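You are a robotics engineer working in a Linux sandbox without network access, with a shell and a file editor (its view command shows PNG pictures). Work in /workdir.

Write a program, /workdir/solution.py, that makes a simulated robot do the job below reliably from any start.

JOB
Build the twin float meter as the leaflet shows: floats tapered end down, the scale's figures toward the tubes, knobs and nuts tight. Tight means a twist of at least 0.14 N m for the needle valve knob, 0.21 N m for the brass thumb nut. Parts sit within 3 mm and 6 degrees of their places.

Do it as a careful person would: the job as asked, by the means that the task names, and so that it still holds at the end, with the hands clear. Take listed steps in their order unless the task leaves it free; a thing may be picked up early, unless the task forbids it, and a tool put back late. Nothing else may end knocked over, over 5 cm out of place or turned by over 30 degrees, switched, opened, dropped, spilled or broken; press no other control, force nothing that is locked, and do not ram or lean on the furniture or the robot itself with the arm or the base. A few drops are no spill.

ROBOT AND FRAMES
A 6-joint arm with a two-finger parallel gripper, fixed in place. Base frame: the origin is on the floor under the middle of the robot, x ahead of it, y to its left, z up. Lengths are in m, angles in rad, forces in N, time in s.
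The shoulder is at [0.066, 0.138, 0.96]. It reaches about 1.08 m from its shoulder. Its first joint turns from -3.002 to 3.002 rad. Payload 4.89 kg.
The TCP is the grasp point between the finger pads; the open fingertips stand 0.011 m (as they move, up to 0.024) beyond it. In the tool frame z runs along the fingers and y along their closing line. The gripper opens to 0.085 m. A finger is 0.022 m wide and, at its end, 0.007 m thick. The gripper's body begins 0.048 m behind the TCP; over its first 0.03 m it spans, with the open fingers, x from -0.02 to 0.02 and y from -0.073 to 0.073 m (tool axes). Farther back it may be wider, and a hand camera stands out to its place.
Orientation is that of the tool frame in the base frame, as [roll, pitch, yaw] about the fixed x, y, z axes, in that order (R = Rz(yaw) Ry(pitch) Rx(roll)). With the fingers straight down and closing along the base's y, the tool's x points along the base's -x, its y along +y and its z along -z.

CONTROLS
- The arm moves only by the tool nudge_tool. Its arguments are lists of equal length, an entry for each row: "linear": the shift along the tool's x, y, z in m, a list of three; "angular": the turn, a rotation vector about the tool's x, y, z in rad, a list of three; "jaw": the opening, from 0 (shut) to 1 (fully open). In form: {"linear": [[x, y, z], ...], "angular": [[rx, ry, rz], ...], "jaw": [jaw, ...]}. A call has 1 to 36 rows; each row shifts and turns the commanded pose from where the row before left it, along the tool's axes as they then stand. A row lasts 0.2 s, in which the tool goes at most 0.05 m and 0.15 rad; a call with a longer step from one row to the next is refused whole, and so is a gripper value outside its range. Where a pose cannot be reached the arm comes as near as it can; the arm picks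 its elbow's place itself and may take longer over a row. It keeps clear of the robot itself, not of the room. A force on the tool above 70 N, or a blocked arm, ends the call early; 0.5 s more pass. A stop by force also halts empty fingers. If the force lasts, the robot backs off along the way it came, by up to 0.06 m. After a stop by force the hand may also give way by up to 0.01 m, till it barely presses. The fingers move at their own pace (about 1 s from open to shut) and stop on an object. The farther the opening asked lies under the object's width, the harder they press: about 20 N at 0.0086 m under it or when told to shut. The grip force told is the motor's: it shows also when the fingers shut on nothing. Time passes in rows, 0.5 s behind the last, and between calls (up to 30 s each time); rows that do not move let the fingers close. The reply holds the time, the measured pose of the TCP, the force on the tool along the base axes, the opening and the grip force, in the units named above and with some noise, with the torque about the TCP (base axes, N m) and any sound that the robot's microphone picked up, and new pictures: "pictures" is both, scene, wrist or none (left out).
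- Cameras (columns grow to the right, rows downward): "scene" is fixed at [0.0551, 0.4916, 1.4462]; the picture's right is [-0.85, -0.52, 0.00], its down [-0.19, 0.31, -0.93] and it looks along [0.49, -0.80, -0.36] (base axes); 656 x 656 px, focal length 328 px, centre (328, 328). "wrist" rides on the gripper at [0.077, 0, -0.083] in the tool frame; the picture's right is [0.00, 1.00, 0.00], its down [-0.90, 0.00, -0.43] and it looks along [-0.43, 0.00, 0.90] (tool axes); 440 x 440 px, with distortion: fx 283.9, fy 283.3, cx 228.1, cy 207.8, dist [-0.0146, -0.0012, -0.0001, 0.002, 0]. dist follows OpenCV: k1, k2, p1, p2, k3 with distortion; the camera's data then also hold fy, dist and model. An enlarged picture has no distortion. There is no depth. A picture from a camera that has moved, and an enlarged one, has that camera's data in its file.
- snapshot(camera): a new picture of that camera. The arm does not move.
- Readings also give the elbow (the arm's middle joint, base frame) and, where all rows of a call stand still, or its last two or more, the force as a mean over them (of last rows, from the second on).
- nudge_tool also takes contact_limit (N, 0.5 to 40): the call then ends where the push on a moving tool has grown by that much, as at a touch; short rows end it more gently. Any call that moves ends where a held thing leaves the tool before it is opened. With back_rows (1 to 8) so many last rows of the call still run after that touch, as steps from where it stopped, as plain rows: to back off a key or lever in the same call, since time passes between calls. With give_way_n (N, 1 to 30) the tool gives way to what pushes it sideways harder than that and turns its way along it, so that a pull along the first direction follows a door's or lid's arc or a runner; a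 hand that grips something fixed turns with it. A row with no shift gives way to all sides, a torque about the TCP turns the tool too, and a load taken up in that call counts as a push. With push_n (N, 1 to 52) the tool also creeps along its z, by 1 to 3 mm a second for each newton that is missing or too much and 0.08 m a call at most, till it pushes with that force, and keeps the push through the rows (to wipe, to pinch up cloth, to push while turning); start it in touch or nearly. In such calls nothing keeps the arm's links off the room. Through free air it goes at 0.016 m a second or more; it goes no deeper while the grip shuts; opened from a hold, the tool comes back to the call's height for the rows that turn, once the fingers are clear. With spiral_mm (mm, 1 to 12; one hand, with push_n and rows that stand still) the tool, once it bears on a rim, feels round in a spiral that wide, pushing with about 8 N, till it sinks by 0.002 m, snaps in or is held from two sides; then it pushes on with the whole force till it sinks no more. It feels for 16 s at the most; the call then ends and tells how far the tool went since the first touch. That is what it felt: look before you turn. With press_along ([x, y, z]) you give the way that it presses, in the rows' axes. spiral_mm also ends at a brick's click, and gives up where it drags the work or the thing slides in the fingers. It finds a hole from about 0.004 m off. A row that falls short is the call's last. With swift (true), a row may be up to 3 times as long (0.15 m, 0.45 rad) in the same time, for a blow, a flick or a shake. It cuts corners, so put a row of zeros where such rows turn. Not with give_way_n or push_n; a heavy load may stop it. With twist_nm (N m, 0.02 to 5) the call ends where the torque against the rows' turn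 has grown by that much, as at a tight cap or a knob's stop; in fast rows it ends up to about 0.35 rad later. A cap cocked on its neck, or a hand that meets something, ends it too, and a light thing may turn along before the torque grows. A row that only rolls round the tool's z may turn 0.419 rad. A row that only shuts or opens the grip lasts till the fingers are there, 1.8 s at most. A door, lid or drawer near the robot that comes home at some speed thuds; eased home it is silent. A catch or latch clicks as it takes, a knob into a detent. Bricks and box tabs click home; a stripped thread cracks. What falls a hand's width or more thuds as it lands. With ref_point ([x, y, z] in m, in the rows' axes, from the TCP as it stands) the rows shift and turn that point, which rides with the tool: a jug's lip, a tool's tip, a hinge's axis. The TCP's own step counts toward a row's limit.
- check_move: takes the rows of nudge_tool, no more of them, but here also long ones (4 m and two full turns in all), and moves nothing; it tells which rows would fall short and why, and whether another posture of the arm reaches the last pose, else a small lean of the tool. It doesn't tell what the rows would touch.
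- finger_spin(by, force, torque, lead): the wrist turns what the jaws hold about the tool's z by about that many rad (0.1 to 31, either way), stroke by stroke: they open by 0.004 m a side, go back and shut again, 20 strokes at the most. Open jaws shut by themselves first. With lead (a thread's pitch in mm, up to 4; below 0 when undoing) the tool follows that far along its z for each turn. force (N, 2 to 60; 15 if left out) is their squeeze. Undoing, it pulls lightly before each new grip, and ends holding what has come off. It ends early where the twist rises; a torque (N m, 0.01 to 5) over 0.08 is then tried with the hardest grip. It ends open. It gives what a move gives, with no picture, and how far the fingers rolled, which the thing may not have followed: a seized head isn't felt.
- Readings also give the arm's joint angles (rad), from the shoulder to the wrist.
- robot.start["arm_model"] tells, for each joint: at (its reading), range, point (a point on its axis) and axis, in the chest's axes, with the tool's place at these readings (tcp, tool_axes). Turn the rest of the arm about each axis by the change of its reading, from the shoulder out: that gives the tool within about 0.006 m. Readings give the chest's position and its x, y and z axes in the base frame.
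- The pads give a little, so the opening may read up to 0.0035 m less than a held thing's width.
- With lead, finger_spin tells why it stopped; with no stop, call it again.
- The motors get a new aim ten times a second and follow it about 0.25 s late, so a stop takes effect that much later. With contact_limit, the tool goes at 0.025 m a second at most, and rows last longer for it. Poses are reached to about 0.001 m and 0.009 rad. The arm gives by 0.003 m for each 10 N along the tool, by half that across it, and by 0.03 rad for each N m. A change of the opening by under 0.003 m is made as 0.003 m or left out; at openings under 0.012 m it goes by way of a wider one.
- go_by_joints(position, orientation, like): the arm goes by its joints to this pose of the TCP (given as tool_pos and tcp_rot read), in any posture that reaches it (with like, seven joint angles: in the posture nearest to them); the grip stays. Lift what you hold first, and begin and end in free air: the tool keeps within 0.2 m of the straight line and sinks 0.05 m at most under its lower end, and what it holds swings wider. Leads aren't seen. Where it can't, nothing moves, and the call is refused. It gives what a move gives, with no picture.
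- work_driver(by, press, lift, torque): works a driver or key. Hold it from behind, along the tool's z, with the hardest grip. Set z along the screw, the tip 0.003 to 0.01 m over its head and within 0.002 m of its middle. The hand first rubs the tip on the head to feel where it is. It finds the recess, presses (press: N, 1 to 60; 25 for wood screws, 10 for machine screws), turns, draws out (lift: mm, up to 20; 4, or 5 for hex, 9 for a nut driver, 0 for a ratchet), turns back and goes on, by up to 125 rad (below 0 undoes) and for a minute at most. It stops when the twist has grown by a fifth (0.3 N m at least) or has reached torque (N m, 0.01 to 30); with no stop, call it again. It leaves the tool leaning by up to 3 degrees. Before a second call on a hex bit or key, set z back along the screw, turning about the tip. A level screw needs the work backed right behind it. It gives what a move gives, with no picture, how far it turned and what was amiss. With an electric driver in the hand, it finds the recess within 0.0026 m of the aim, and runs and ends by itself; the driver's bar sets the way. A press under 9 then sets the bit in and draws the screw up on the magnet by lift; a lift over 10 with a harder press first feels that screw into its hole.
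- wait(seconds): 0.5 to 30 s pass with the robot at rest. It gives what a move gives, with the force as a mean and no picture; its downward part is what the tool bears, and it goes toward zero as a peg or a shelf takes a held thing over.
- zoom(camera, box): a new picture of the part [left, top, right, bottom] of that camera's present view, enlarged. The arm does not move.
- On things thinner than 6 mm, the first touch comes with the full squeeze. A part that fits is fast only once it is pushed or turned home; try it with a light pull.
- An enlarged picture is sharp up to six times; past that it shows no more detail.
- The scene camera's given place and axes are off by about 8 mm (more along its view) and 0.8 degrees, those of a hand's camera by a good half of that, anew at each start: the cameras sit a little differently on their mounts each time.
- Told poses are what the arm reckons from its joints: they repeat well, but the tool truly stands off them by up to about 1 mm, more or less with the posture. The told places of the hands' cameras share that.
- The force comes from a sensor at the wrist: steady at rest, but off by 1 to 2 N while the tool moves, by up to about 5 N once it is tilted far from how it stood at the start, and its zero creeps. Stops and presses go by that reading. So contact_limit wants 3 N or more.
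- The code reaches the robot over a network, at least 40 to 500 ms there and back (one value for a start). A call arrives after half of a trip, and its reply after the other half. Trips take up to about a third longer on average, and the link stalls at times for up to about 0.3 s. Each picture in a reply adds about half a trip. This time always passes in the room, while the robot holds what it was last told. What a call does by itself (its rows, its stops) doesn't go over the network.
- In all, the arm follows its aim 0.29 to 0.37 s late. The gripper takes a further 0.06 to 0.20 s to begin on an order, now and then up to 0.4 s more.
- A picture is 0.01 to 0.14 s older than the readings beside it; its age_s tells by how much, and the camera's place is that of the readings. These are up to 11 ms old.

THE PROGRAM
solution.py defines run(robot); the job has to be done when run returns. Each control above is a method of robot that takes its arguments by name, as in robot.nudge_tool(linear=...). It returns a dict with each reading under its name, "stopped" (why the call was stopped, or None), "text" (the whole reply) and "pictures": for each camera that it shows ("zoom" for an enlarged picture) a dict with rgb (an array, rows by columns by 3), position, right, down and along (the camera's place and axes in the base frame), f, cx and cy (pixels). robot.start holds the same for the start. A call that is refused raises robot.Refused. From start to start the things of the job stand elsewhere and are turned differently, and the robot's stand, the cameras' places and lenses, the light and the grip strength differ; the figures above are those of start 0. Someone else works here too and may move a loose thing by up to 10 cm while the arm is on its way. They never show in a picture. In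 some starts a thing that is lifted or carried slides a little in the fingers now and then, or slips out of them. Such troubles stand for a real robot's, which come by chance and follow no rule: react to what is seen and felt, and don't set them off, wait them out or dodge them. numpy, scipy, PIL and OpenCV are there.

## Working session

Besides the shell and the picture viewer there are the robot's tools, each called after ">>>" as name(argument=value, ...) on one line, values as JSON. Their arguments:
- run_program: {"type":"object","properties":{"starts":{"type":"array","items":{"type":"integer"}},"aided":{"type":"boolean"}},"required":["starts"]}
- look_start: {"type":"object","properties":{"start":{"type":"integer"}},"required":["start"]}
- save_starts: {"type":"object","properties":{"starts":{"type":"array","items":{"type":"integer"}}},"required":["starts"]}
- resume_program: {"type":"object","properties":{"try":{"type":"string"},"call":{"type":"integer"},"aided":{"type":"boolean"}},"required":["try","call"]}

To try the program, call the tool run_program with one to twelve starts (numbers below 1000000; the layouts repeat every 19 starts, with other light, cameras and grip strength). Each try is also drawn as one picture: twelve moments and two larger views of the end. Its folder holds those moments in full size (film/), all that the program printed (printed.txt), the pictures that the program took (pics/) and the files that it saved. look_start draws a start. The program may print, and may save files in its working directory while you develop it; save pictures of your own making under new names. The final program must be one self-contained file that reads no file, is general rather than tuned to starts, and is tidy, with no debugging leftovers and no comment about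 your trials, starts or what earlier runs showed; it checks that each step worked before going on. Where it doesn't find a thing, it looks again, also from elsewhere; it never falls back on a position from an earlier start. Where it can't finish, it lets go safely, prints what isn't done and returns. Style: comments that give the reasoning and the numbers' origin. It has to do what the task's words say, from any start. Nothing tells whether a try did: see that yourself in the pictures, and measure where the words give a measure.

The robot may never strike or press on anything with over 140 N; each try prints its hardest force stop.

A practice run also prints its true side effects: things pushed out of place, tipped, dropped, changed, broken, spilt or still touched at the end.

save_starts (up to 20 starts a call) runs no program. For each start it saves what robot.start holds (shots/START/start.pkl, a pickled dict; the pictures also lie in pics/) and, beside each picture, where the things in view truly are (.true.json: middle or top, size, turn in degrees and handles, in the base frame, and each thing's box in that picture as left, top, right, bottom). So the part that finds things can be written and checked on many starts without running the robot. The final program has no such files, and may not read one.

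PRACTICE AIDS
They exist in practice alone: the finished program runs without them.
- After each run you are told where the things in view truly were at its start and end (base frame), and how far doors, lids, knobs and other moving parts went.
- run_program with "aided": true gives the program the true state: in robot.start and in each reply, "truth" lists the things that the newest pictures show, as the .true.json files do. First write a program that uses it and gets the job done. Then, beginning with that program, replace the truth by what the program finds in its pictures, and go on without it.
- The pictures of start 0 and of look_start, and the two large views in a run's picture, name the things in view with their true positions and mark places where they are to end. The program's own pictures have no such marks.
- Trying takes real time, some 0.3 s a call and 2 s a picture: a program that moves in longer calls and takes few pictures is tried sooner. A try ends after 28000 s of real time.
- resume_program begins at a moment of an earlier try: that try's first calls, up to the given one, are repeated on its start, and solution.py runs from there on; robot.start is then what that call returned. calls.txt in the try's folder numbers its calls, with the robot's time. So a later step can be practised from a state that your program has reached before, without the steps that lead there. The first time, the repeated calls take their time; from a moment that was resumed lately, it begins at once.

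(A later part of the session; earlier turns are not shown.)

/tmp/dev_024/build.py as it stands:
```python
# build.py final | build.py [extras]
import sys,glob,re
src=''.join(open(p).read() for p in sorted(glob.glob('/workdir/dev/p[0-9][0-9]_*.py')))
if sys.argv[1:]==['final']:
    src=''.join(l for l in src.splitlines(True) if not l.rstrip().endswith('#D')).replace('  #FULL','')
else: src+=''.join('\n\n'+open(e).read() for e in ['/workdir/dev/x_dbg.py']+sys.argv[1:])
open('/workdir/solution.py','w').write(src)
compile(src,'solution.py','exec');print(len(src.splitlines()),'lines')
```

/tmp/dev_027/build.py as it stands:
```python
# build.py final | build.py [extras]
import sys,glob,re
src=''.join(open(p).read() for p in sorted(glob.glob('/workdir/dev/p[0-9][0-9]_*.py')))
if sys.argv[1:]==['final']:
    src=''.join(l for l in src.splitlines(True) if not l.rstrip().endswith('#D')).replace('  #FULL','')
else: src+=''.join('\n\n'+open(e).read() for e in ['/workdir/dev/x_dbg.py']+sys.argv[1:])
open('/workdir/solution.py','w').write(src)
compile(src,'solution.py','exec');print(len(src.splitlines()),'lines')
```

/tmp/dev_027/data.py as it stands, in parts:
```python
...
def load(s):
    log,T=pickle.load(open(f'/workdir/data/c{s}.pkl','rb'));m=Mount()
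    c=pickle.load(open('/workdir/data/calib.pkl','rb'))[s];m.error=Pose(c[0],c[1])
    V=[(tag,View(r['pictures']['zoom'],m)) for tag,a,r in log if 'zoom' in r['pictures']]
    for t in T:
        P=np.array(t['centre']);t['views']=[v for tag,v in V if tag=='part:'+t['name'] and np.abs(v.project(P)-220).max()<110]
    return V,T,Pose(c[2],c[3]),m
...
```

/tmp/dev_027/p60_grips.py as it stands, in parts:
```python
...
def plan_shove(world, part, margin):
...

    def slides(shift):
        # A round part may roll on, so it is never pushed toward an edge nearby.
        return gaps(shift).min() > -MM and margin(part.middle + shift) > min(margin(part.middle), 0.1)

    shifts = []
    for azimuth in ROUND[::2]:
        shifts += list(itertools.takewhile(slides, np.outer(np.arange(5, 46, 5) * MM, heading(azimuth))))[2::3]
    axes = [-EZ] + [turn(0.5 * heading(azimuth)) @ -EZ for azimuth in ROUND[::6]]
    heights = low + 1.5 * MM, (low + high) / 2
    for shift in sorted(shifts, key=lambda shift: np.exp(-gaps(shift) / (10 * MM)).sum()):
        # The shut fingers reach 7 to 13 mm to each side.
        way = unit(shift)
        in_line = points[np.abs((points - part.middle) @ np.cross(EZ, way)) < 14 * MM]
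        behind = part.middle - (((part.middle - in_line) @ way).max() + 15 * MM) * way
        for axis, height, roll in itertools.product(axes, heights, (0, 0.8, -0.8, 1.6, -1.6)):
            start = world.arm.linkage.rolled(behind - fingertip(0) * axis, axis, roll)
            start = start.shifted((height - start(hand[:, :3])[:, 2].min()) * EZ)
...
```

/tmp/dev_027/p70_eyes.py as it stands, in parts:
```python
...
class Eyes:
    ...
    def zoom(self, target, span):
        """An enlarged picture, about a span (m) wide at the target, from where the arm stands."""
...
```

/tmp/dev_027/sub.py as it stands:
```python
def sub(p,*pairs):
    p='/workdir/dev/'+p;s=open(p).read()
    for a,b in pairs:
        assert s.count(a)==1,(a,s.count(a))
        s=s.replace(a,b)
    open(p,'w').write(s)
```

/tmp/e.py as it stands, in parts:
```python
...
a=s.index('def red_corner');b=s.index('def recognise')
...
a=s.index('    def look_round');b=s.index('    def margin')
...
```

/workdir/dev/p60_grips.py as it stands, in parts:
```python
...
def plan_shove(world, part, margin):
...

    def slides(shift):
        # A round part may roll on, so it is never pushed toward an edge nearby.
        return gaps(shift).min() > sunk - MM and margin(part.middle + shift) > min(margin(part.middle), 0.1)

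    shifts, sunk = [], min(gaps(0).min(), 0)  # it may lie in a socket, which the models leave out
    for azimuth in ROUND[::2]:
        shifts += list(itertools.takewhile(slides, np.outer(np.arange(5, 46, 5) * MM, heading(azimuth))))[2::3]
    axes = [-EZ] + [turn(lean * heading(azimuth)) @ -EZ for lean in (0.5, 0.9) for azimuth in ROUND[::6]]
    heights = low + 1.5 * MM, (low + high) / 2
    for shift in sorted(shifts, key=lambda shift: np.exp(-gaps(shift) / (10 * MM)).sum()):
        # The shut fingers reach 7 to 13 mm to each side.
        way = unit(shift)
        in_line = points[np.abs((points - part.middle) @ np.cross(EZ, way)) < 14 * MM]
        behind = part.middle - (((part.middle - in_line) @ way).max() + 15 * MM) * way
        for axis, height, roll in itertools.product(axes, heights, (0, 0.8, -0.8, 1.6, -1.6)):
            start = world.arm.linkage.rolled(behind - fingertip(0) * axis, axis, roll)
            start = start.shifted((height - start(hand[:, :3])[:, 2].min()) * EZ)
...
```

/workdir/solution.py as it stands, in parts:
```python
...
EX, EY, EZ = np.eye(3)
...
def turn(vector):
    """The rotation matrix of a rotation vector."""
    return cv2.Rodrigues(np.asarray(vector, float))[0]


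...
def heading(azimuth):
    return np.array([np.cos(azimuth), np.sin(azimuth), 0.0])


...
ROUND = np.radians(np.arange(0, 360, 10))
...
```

```bash
cd /workdir; cat > /tmp/e3.py <<'E'
exec(open('/workdir/dev/sub.py').read())
sub('p60_grips.py',
("""    axes = [-EZ] + [turn(lean * heading(azimuth)) @ -EZ for lean in (0.5, 0.9) for azimuth in ROUND[::6]]
""","""    axes = [-EZ] + [turn(0.5 * heading(azimuth)) @ -EZ for azimuth in ROUND[::6]]
"""))
E
python3 /tmp/e3.py; python3 dev/build.py final; python3 dev/lint.py v | tail -20; cp solution.py /tmp/final_030.py; rm -rf /tmp/dev_030; cp -r dev /tmp/dev_030; wc -l solution.py; diff /tmp/final_027.py solution.py; grep -nE "say\(|keep\(|#D|open\(" solution.py | head
```

```text
2767 lines
undefined []
unused ['_']
unused attrs []
0 long lines
2767 solution.py
303c303
<                         [circle(0, 0, 8, 1.4, 8)])
---
>                         [circle(0, 0, z, 1.4, 8) for z in (0, 8)])
1305c1305
<         return gaps(shift).min() > -MM and margin(part.middle + shift) > min(margin(part.middle), 0.1)
---
>         return gaps(shift).min() > sunk - MM and margin(part.middle + shift) > min(margin(part.middle), 0.1)
1307c1307
<     shifts = []
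---
>     shifts, sunk = [], min(gaps(0).min(), 0)  # it may lie in a socket, which the models leave out
1596a1597,1602
> def tumbled(kind, pose):
>     """The poses of a round part that has fallen any way up into its seat, or onto the seat's rim 8 mm higher."""
>     poses = [Pose(pose(kind.shape.middle) - R @ kind.shape.middle, R) for R in attitudes(kind)[1:]]
>     return [p.shifted((pose.p[2] + up - p(kind.hull)[:, 2].min()) * EZ) for p in poses for up in (0, 8 * MM)]
> 
> 
2087a2094,2098
>         if part.kind.paint in (YELLOW, GREEN, ORANGE, BRASS) and best.support < WELL_SEEN - 0.05:
>             # A squat part covers much the same pixels whichever way up it is; only its edges tell.
>             rival = likeliest([Finding(evidence, views, part.kind, pose, (0, 0, 0.2, 0, 0, 0), 4)
>                                for pose in tumbled(part.kind, poses[0])])
>             best = rival if rival.support > max(best.support + 0.15, 0.5) else best
2270c2281
<         def refit(sinking, lean=None):
---
>         def refit(sinking, lean=None, pivot=tool.p):
2275c2286
<             return Fit([view], shape, pose.turned(lean * tool.R[:, 1], tool.p), (4, 3, 2, 2, 1.5, 1, 1, 0.8, 0.6),
---
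>             return Fit([view], shape, pose.turned(lean * tool.R[:, 1], pivot), (4, 3, 2, 2, 1.5, 1, 1, 0.8, 0.6),
2284a2296,2298
>         if shape.size < 0.1 and fit.support < WELL_SEEN:
>             # A squat part may even have been taken another way up than it seemed to lie.
>             accounts += [(0, refit(0, lean, was(shape.middle))) for lean in np.radians(range(30, 331, 15))]
2596c2610
<         self.kind, self.release, self.depth = kind, at_mm(x, y, z), depth
---
>         self.kind, self.release, self.depth, self.drop = kind, at_mm(x, y, z), depth, drop
2628c2642,2643
<         return pose is not None and self.world.base.pose.local(pose.p)[2] - step.end.p[2] < TOLERANCE + slack
---
>         return (pose is not None and angle(pose.axis, EZ) < 0.2
>                 and self.world.base.pose.local(pose.p)[2] - step.end.p[2] < TOLERANCE + slack)
2637c2652
<         """The pose at or above its end place in which close looks from two sides show the part, if they do."""
---
>         """The pose in or on its seat in which close looks from two sides show the part, if they do."""
2640c2655,2656
<         way = step.release.p[2] + step.depth * MM - step.end.p[2]
---
>         # A float can't stay part of the way in, and the bush hides it from all but a steep view.
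>         way, slant = (0, 0.35) if step.drop else (step.release.p[2] + step.depth * MM - step.end.p[2], 0.8)
2645c2661
<                                                    self.finder.front + aside, 0.8, 0.32))
---
>                                                    self.finder.front + aside, slant, 0.32))
```

>>> run_program(starts=[1040,1041,1042,1043,1044,1045])

```text
start 1040: the program ran to its end; ended at 1618 s after 602 calls; force stops 0; side effects: none; picture: runs/030_start1040/film.png
truly, at the start (base frame, m): wide tube bush middle [0.812, -0.119, 0.753], turned -102.0 degrees; wide sight tube middle [0.805, -0.2, 0.794], turned -12.0 degrees; wide float middle [0.864, -0.101, 0.755], turned -45.0 degrees; wide float stop middle [0.863, -0.267, 0.754], turned 156.0 degrees; narrow tube bush middle [0.991, -0.116, 0.753], turned -107.0 degrees; narrow sight tube middle [0.875, -0.208, 0.794], turned -132.0 degrees; narrow float middle [0.751, -0.155, 0.755], turned -13.0 degrees; narrow float stop middle [0.714, -0.012, 0.75], turned 70.0 degrees; scale plate middle [0.527, -0.578, 0.796], turned -140.0 degrees; splash guard middle [0.491, -0.536, 0.796], turned -140.0 degrees; head block middle [0.47, -0.454, 0.752], turned -141.0 degrees; needle valve knob middle [0.489, -0.323, 0.755], turned -31.0 degrees; brass thumb nut middle [0.404, -0.395, 0.752], turned 137.0 degrees; needle valve knob middle [0.396, -0.553, 0.759], turned 141.0 degrees; brass thumb nut middle [0.468, -0.631, 0.751], turned -147.0 degrees; float meter base middle [0.668, -0.336, 0.832], turned -135.0 degrees
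truly, at the end (base frame, m): wide tube bush middle [0.688, -0.326, 0.781], turned 144.0 degrees; wide sight tube middle [0.688, -0.326, 0.83], turned 45.0 degrees; narrow tube bush middle [0.658, -0.357, 0.781], turned 172.0 degrees; narrow sight tube middle [0.658, -0.357, 0.83], turned -68.0 degrees; scale plate middle [0.692, -0.36, 0.816], turned -135.0 degrees; splash guard middle [0.655, -0.323, 0.816], turned -135.0 degrees; head block middle [0.674, -0.342, 0.9], turned 45.0 degrees; needle valve knob middle [0.66, -0.28, 0.796], turned -70.0 degrees; brass thumb nut middle [0.712, -0.303, 0.916], turned -146.0 degrees; needle valve knob middle [0.612, -0.328, 0.796], turned 176.0 degrees; brass thumb nut middle [0.635, -0.38, 0.915], turned 121.0 degrees; float meter base middle [0.668, -0.336, 0.832], turned -135.0 degrees; float meter leaflet middle [0.806, -0.569, 0.873], turned -135.0 degrees; frame parts tray middle [0.46, -0.499, 0.75], turned -140.0 degrees
needle valve knob: tight, at 0.20 N m
needle valve knob: in place
needle valve knob: tight, at 0.22 N m
needle valve knob: in place
wide tube bush: in place
narrow tube bush: in place
wide sight tube: in place
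narrow sight tube: in place
wide float: in place
narrow float: in place
wide float stop: in place
narrow float stop: in place
scale plate: in place
splash guard: in place
head block: in place
brass thumb nut: in place
brass thumb nut: in place
brass thumb nut: tight, at 0.29 N m
brass thumb nut: tight, at 0.34 N m
brass thumb nut: tight, at 0.30 N m
The meter is built.

start 1041: the program ran to its end; ended at 1764 s after 641 calls; force stops 0; side effects: none; picture: runs/030_start1041/film.png
truly, at the start (base frame, m): wide tube bush middle [0.786, -0.257, 0.753], turned 22.0 degrees; wide sight tube middle [0.884, -0.19, 0.794], turned -31.0 degrees; wide float middle [0.928, -0.273, 0.751], turned -159.0 degrees; wide float stop middle [0.861, -0.291, 0.754], turned 42.0 degrees; narrow tube bush middle [0.713, -0.31, 0.753], turned -41.0 degrees; narrow sight tube middle [0.807, -0.309, 0.794], turned -135.0 degrees; narrow float middle [0.754, -0.324, 0.755], turned 67.0 degrees; narrow float stop middle [0.829, -0.076, 0.75], turned -168.0 degrees; scale plate middle [0.504, -0.658, 0.796], turned -129.0 degrees; splash guard middle [0.461, -0.622, 0.796], turned -129.0 degrees; head block middle [0.343, -0.578, 0.752], turned 86.0 degrees; needle valve knob middle [0.368, -0.475, 0.759], turned -44.0 degrees; brass thumb nut middle [0.301, -0.666, 0.75], turned -154.0 degrees; needle valve knob middle [0.417, -0.742, 0.759], turned -156.0 degrees; brass thumb nut middle [0.376, -0.69, 0.751], turned 21.0 degrees; tube parts tray middle [0.776, -0.221, 0.748], turned -135.0 degrees
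truly, at the end (base frame, m): wide tube bush middle [0.653, -0.432, 0.781], turned -5.0 degrees; wide sight tube middle [0.653, -0.433, 0.83], turned 28.0 degrees; wide float middle [0.654, -0.432, 0.791], turned 143.0 degrees; narrow tube bush middle [0.622, -0.463, 0.781], turned -76.0 degrees; narrow sight tube middle [0.621, -0.463, 0.83], turned 127.0 degrees; narrow float middle [0.621, -0.464, 0.791], turned -34.0 degrees; scale plate middle [0.656, -0.466, 0.816], turned -135.0 degrees; splash guard middle [0.619, -0.429, 0.816], turned -135.0 degrees; head block middle [0.638, -0.448, 0.9], turned 45.0 degrees; needle valve knob middle [0.625, -0.386, 0.796], turned -27.0 degrees; brass thumb nut middle [0.6, -0.485, 0.915], turned -86.0 degrees; needle valve knob middle [0.577, -0.434, 0.796], turned -122.0 degrees; brass thumb nut middle [0.676, -0.41, 0.915], turned 41.0 degrees; float meter base middle [0.632, -0.442, 0.832], turned -135.0 degrees; float meter leaflet middle [0.856, -0.577, 0.873], turned -135.0 degrees; tube parts tray middle [0.776, -0.221, 0.748], turned -135.0 degrees
needle valve knob: tight, at 0.20 N m
needle valve knob: in place
needle valve knob: tight, at 0.21 N m
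needle valve knob: in place
wide tube bush: in place
narrow tube bush: in place
wide sight tube: in place
narrow sight tube: in place
wide float: in place
narrow float: in place
wide float stop: in place
narrow float stop: in place
scale plate: in place
splash guard: in place
head block: in place
brass thumb nut: in place
brass thumb nut: in place
brass thumb nut: tight, at 0.33 N m
brass thumb nut: tight, at 0.25 N m
brass thumb nut: tight, at 0.27 N m
The meter is built.

start 1042: the program ran to its end; ended at 2017 s after 759 calls; force stops 0; side effects: none; picture: runs/030_start1042/film.png
truly, at the start (base frame, m): wide tube bush middle [0.638, -0.103, 0.753], turned -120.0 degrees; wide sight tube middle [0.571, -0.145, 0.794], turned -88.0 degrees; wide float middle [0.741, 0.012, 0.751], turned 3.0 degrees; wide float stop middle [0.677, -0.244, 0.754], turned -41.0 degrees; narrow tube bush middle [0.672, -0.165, 0.753], turned 105.0 degrees; narrow sight tube middle [0.74, -0.254, 0.794], turned -134.0 degrees; narrow float middle [0.837, -0.159, 0.755], turned -10.0 degrees; narrow float stop middle [0.684, -0.3, 0.754], turned 96.0 degrees; scale plate middle [0.407, -0.637, 0.796], turned -138.0 degrees; splash guard middle [0.37, -0.595, 0.796], turned -138.0 degrees; head block middle [0.281, -0.557, 0.752], turned 26.0 degrees; needle valve knob middle [0.392, -0.492, 0.759], turned -68.0 degrees; brass thumb nut middle [0.299, -0.659, 0.751], turned 153.0 degrees; needle valve knob middle [0.278, -0.373, 0.755], turned 174.0 degrees; brass thumb nut middle [0.255, -0.484, 0.751], turned 19.0 degrees; float meter base middle [0.562, -0.371, 0.832], turned -135.0 degrees
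truly, at the end (base frame, m): wide tube bush middle [0.584, -0.361, 0.781], turned -174.0 degrees; wide sight tube middle [0.584, -0.361, 0.83], turned 178.0 degrees; wide float middle [0.585, -0.36, 0.791], turned -150.0 degrees; narrow tube bush middle [0.553, -0.392, 0.781], turned 124.0 degrees; narrow sight tube middle [0.553, -0.392, 0.83], turned 136.0 degrees; narrow float middle [0.553, -0.391, 0.791], turned -157.0 degrees; scale plate middle [0.586, -0.395, 0.816], turned -135.0 degrees; splash guard middle [0.55, -0.358, 0.816], turned -135.0 degrees; head block middle [0.568, -0.377, 0.9], turned 45.0 degrees; needle valve knob middle [0.555, -0.315, 0.796], turned 172.0 degrees; brass thumb nut middle [0.529, -0.415, 0.915], turned 72.0 degrees; needle valve knob middle [0.506, -0.363, 0.796], turned -131.0 degrees; brass thumb nut middle [0.606, -0.339, 0.916], turned 92.0 degrees; float meter base middle [0.562, -0.371, 0.832], turned -135.0 degrees; float meter leaflet middle [0.732, -0.557, 0.873], turned -136.0 degrees; frame parts tray middle [0.338, -0.559, 0.75], turned -138.0 degrees
needle valve knob: the fingers shut to 0 mm
needle valve knob: the arm was stopped on its way: stopped in row 17: the held thing left the tool; the commanded pose is now the measured one
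needle valve knob: tight, at 0.19 N m
needle valve knob: in place
needle valve knob: tight, at 0.31 N m
needle valve knob: in place
wide tube bush: in place
narrow tube bush: in place
wide sight tube: in place
narrow sight tube: in place
wide float: in place
narrow float: in place
wide float stop: in place
narrow float stop: in place
scale plate: in place
splash guard: in place
head block: in place
brass thumb nut: in place
brass thumb nut: in place
brass thumb nut: tight, at 0.23 N m
brass thumb nut: tight, at 0.23 N m
brass thumb nut: tight, at 0.23 N m
The meter is built.

start 1043: the program ran to its end; ended at 1841 s after 742 calls; force stops 0; side effects: none; picture: runs/030_start1043/film.png
truly, at the start (base frame, m): wide tube bush middle [0.83, 0.013, 0.753], turned -43.0 degrees; wide sight tube middle [0.861, -0.124, 0.794], turned 56.0 degrees; wide float middle [0.607, -0.044, 0.751], turned 7.0 degrees; wide float stop middle [0.931, -0.043, 0.751], turned 40.0 degrees; narrow tube bush middle [0.831, -0.227, 0.749], turned -62.0 degrees; narrow sight tube middle [0.807, -0.168, 0.794], turned -135.0 degrees; narrow float middle [0.817, -0.117, 0.755], turned -147.0 degrees; narrow float stop middle [0.768, -0.216, 0.754], turned -16.0 degrees; scale plate middle [0.498, -0.548, 0.796], turned -138.0 degrees; splash guard middle [0.461, -0.506, 0.796], turned -138.0 degrees; head block middle [0.422, -0.435, 0.752], turned -132.0 degrees; needle valve knob middle [0.313, -0.337, 0.755], turned 154.0 degrees; brass thumb nut middle [0.368, -0.562, 0.751], turned -111.0 degrees; needle valve knob middle [0.412, -0.258, 0.755], turned -9.0 degrees; brass thumb nut middle [0.216, -0.445, 0.748], turned -126.0 degrees; frame parts tray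 middle [0.429, -0.47, 0.75], turned -138.0 degrees
truly, at the end (base frame, m): wide tube bush middle [0.654, -0.291, 0.781], turned -88.0 degrees; wide sight tube middle [0.654, -0.292, 0.83], turned 108.0 degrees; wide float middle [0.654, -0.291, 0.791], turned 77.0 degrees; narrow tube bush middle [0.623, -0.321, 0.781], turned -26.0 degrees; narrow sight tube middle [0.623, -0.321, 0.83], turned -76.0 degrees; narrow float middle [0.624, -0.322, 0.791], turned -114.0 degrees; scale plate middle [0.657, -0.325, 0.816], turned -135.0 degrees; splash guard middle [0.62, -0.288, 0.816], turned -135.0 degrees; head block middle [0.638, -0.307, 0.9], turned 45.0 degrees; needle valve knob middle [0.577, -0.293, 0.796], turned -160.0 degrees; brass thumb nut middle [0.677, -0.268, 0.915], turned -64.0 degrees; needle valve knob middle [0.625, -0.245, 0.796], turned -152.0 degrees; brass thumb nut middle [0.6, -0.344, 0.915], turned -109.0 degrees; float meter base middle [0.633, -0.301, 0.832], turned -135.0 degrees; float meter leaflet middle [0.848, -0.425, 0.873], turned -132.0 degrees; tube parts tray middle [0.776, -0.08, 0.748], turned -135.0 degrees
needle valve knob: it isn't where it was seen
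needle valve knob: it slipped out of the fingers
needle valve knob: tight, at 0.22 N m
needle valve knob: in place
needle valve knob: tight, at 0.35 N m
needle valve knob: in place
wide tube bush: in place
narrow tube bush: in place
wide sight tube: in place
narrow sight tube: in place
wide float: in place
narrow float: in place
wide float stop: in place
narrow float stop: in place
scale plate: in place
splash guard: in place
head block: in place
brass thumb nut: in place
brass thumb nut: in place
brass thumb nut: tight, at 0.29 N m
brass thumb nut: tight, at 0.33 N m
brass thumb nut: tight, at 0.33 N m
The meter is built.

start 1044: the program ran to its end; ended at 1628 s after 596 calls; force stops 0; side effects: none; picture: runs/030_start1044/film.png
truly, at the start (base frame, m): wide tube bush middle [0.685, -0.358, 0.753], turned 140.0 degrees; wide sight tube middle [0.768, -0.306, 0.794], turned 25.0 degrees; wide float middle [0.631, -0.24, 0.755], turned -168.0 degrees; wide float stop middle [0.674, -0.052, 0.75], turned 90.0 degrees; narrow tube bush middle [0.753, -0.164, 0.753], turned 154.0 degrees; narrow sight tube middle [0.735, -0.342, 0.794], turned -140.0 degrees; narrow float middle [0.55, -0.182, 0.751], turned 158.0 degrees; narrow float stop middle [0.691, -0.172, 0.754], turned 41.0 degrees; scale plate middle [0.415, -0.658, 0.796], turned -135.0 degrees; splash guard middle [0.375, -0.619, 0.796], turned -135.0 degrees; head block middle [0.329, -0.572, 0.752], turned -135.0 degrees; needle valve knob middle [0.249, -0.509, 0.759], turned -153.0 degrees; brass thumb nut middle [0.193, -0.578, 0.751], turned -4.0 degrees; needle valve knob middle [0.3, -0.422, 0.755], turned -71.0 degrees; brass thumb nut middle [0.454, -0.545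, 0.751], turned -92.0 degrees
truly, at the end (base frame, m): wide tube bush middle [0.583, -0.432, 0.781], turned 179.0 degrees; wide sight tube middle [0.583, -0.432, 0.83], turned -104.0 degrees; narrow tube bush middle [0.552, -0.463, 0.781], turned 150.0 degrees; narrow sight tube middle [0.552, -0.463, 0.83], turned 130.0 degrees; scale plate middle [0.586, -0.466, 0.816], turned -135.0 degrees; splash guard middle [0.549, -0.429, 0.816], turned -135.0 degrees; head block middle [0.567, -0.448, 0.9], turned -135.0 degrees; needle valve knob middle [0.506, -0.434, 0.796], turned -91.0 degrees; brass thumb nut middle [0.529, -0.486, 0.915], turned 86.0 degrees; needle valve knob middle [0.554, -0.386, 0.796], turned -61.0 degrees; brass thumb nut middle [0.606, -0.409, 0.915], turned 123.0 degrees; float meter base middle [0.562, -0.442, 0.832], turned -135.0 degrees; float meter leaflet middle [0.745, -0.601, 0.873], turned -133.0 degrees; tube parts tray middle [0.711, -0.252, 0.748], turned -140.0 degrees; frame parts tray middle [0.341, -0.585, 0.75], turned -135.0 degrees
needle valve knob: tight, at 0.21 N m
needle valve knob: in place
needle valve knob: tight, at 0.23 N m
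needle valve knob: in place
wide tube bush: in place
narrow tube bush: in place
wide sight tube: in place
narrow sight tube: in place
wide float: in place
narrow float: in place
wide float stop: in place
narrow float stop: in place
scale plate: in place
splash guard: in place
head block: in place
brass thumb nut: in place
brass thumb nut: in place
brass thumb nut: tight, at 0.31 N m
brass thumb nut: tight, at 0.33 N m
brass thumb nut: tight, at 0.34 N m
The meter is built.

start 1045: the program ran to its end; ended at 1841 s after 742 calls; force stops 0; side effects: none; picture: runs/030_start1045/film.png
truly, at the start (base frame, m): wide tube bush middle [0.824, -0.324, 0.753], turned -43.0 degrees; wide sight tube middle [0.701, -0.156, 0.794], turned 0.0 degrees; wide float middle [0.672, -0.248, 0.755], turned 132.0 degrees; wide float stop middle [0.75, -0.392, 0.754], turned -154.0 degrees; narrow tube bush middle [0.682, -0.331, 0.753], turned -125.0 degrees; narrow sight tube middle [0.771, -0.344, 0.794], turned -135.0 degrees; narrow float middle [0.862, -0.187, 0.751], turned 83.0 degrees; narrow float stop middle [0.589, -0.301, 0.75], turned -111.0 degrees; scale plate middle [0.49, -0.708, 0.796], turned -134.0 degrees; splash guard middle [0.449, -0.669, 0.796], turned -134.0 degrees; head block middle [0.363, -0.606, 0.752], turned -36.0 degrees; needle valve knob middle [0.363, -0.685, 0.759], turned -112.0 degrees; brass thumb nut middle [0.541, -0.614, 0.751], turned 137.0 degrees; needle valve knob middle [0.457, -0.547, 0.759], turned 48.0 degrees; brass thumb nut middle [0.286, -0.666, 0.752], turned 123.0 degrees; tube parts tray middle [0.74, -0.257, 0.748], turned -135.0 degrees
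truly, at the end (base frame, m): wide tube bush middle [0.619, -0.468, 0.781], turned -91.0 degrees; wide sight tube middle [0.62, -0.467, 0.83], turned -97.0 degrees; wide float middle [0.619, -0.468, 0.791], turned 136.0 degrees; narrow tube bush middle [0.588, -0.499, 0.781], turned -2.0 degrees; narrow sight tube middle [0.588, -0.498, 0.83], turned 139.0 degrees; narrow float middle [0.587, -0.498, 0.791], turned 10.0 degrees; scale plate middle [0.621, -0.501, 0.816], turned -135.0 degrees; splash guard middle [0.584, -0.465, 0.816], turned -135.0 degrees; head block middle [0.603, -0.483, 0.9], turned -135.0 degrees; needle valve knob middle [0.542, -0.469, 0.796], turned -85.0 degrees; brass thumb nut middle [0.641, -0.445, 0.915], turned 69.0 degrees; needle valve knob middle [0.59, -0.421, 0.796], turned 49.0 degrees; brass thumb nut middle [0.565, -0.521, 0.915], turned 116.0 degrees; float meter base middle [0.598, -0.477, 0.832], turned -135.0 degrees; float meter leaflet middle [0.771, -0.639, 0.873], turned -137.0 degrees; tube parts tray middle [0.74, -0.257, 0.748], turned -135.0 degrees
needle valve knob: tight, at 0.23 N m
needle valve knob: in place
needle valve knob: tight, at 0.23 N m
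needle valve knob: in place
wide tube bush: in place
narrow tube bush: in place
wide sight tube: in place
narrow sight tube: in place
wide float: the arm was stopped on its way: stopped in row 17: the held thing left the tool; the commanded pose is now the measured one
wide float: in place
narrow float: in place
wide float stop: in place
narrow float stop: in place
scale plate: in place
splash guard: in place
head block: the arm was stopped on its way: stopped in row 13: the held thing left the tool; the commanded pose is now the measured one
head block: in place
brass thumb nut: the arm was stopped on its way: stopped in row 4: the held thing left the tool; the commanded pose is now the measured one
brass thumb nut: it slipped out of the fingers
brass thumb nut: in place
brass thumb nut: in place
brass thumb nut: tight, at 0.28 N m
brass thumb nut: tight, at 0.27 N m
brass thumb nut: tight, at 0.31 N m
The meter is built.
```

```bash
cd /workdir; ls runs/030_start1040 runs/030_start1040/film; python3 - <<'E'
import cv2,numpy as np,glob
rows=[]
for s in range(1040,1046):
    d=f'runs/030_start{s}'
    calls=[l.split() for l in open(d+'/calls.txt')]
    fs=sorted(glob.glob(d+'/pics/*zoom.png'));print(s,len(fs))
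E
```

```text
runs/030_start1040:
calls.txt
film
film.png
pics
printed.txt
solution.py

runs/030_start1040/film:
00_0s.png
01_58s.png
02_126s.png
03_170s.png
04_253s.png
05_369s.png
06_534s.png
07_760s.png
08_1040s.png
09_1216s.png
10_1433s.png
11_1618s.png
1040 146
1041 149
1042 203
1043 214
1044 145
1045 195
```

View /workdir/runs/030_start1040/film.png

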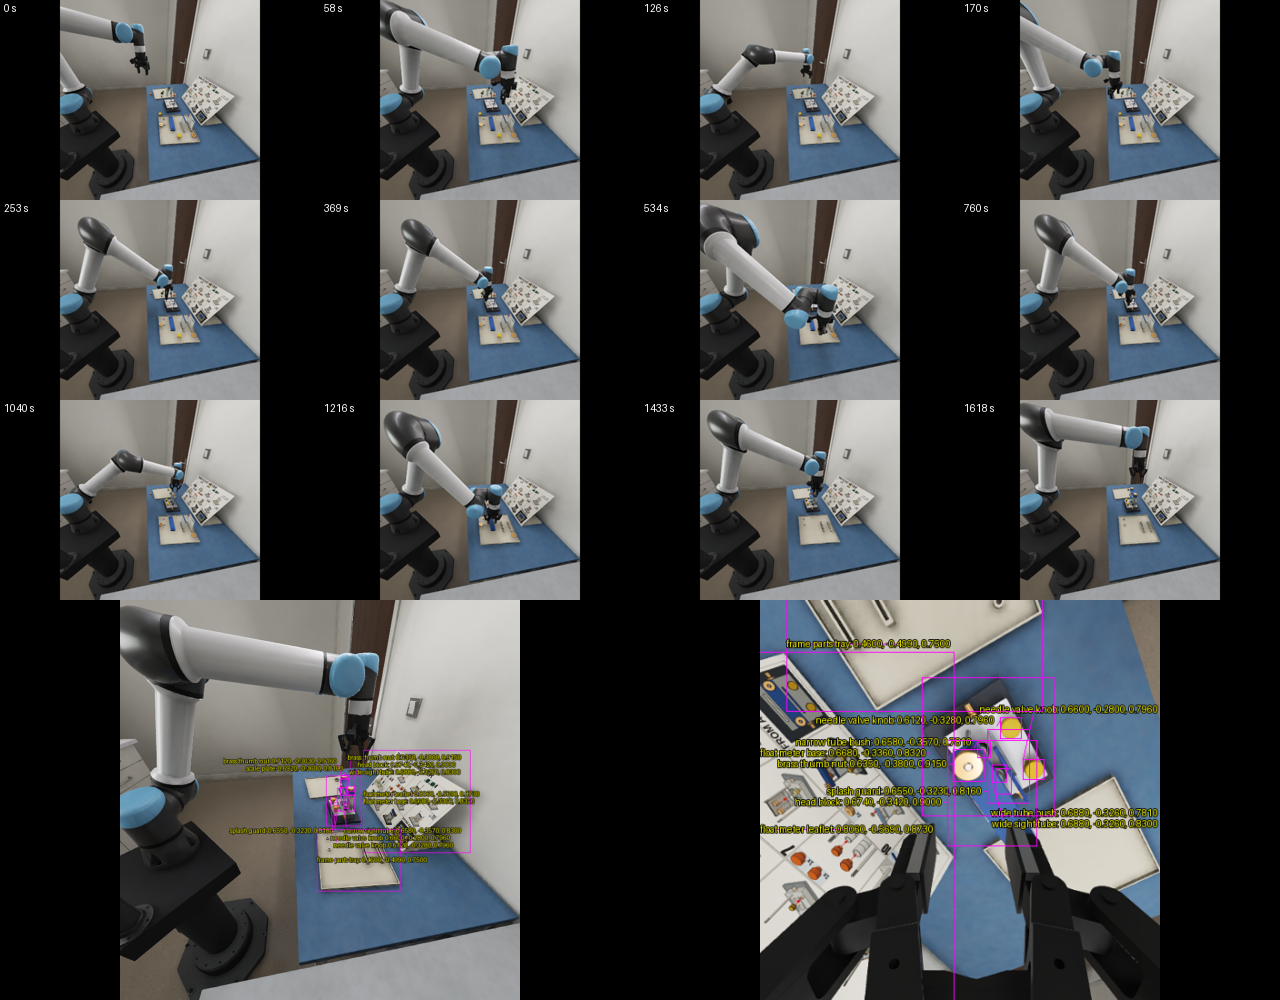

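```bash
cd /workdir; cat > dev/verify.py <<'E'
# montage of the close-ups that a final run took of the meter after each of its later steps
import cv2,numpy as np,glob,json,sys,re
rows=[]
for arg in sys.argv[1:]:
    run,x,y=arg.split(':');B=np.array([float(x),float(y),0.79])
    fs=sorted(glob.glob(f'/workdir/runs/{run}/pics/*zoom.png'));seq=[]
    for f in fs:
        j=json.load(open(f[:-3]+'json'));j=j.get('camera',j) if isinstance(j.get('camera'),dict) else j
        p=np.array(j['position']);seq.append((f,np.linalg.norm((p-B)[:2])<0.16 and p[2]<1.2,j['f']))
    # the last picture of each stay over the meter is the check of that step
    ends=[seq[i][0] for i in range(len(seq)) if seq[i][1] and (i+1==len(seq) or not seq[i+1][1])]
    def orange(f):
        h=cv2.cvtColor(cv2.imread(f),cv2.COLOR_BGR2HSV);return ((h[...,0]>4)&(h[...,0]<15)&(h[...,1]>200)&(h[...,2]>140)).mean()
    pick=ends[-10:-2]
    rows.append(np.hstack([cv2.resize(cv2.imread(f),(240,240)) for f in pick]))
    print(run,[f.split('/')[-1][:3] for f in pick])
cv2.imwrite('/workdir/pics/a.png',np.vstack(rows))
E
python3 dev/verify.py 030_start1040:0.668:-0.336 030_start1041:0.632:-0.442 030_start1042:0.562:-0.371 030_start1043:0.633:-0.301 030_start1044:0.562:-0.442 030_start1045:0.598:-0.477
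```

```text
030_start1040 ['321', '339', '359', '378', '416', '436', '464', '506']
030_start1041 ['372', '398', '418', '439', '453', '479', '501', '520']
030_start1042 ['439', '459', '480', '500', '539', '565', '589', '609']
030_start1043 ['480', '500', '518', '537', '576', '599', '622', '643']
030_start1044 ['351', '370', '388', '408', '428', '452', '481', '504']
030_start1045 ['449', '482', '502', '543', '560', '594', '609', '636']
```

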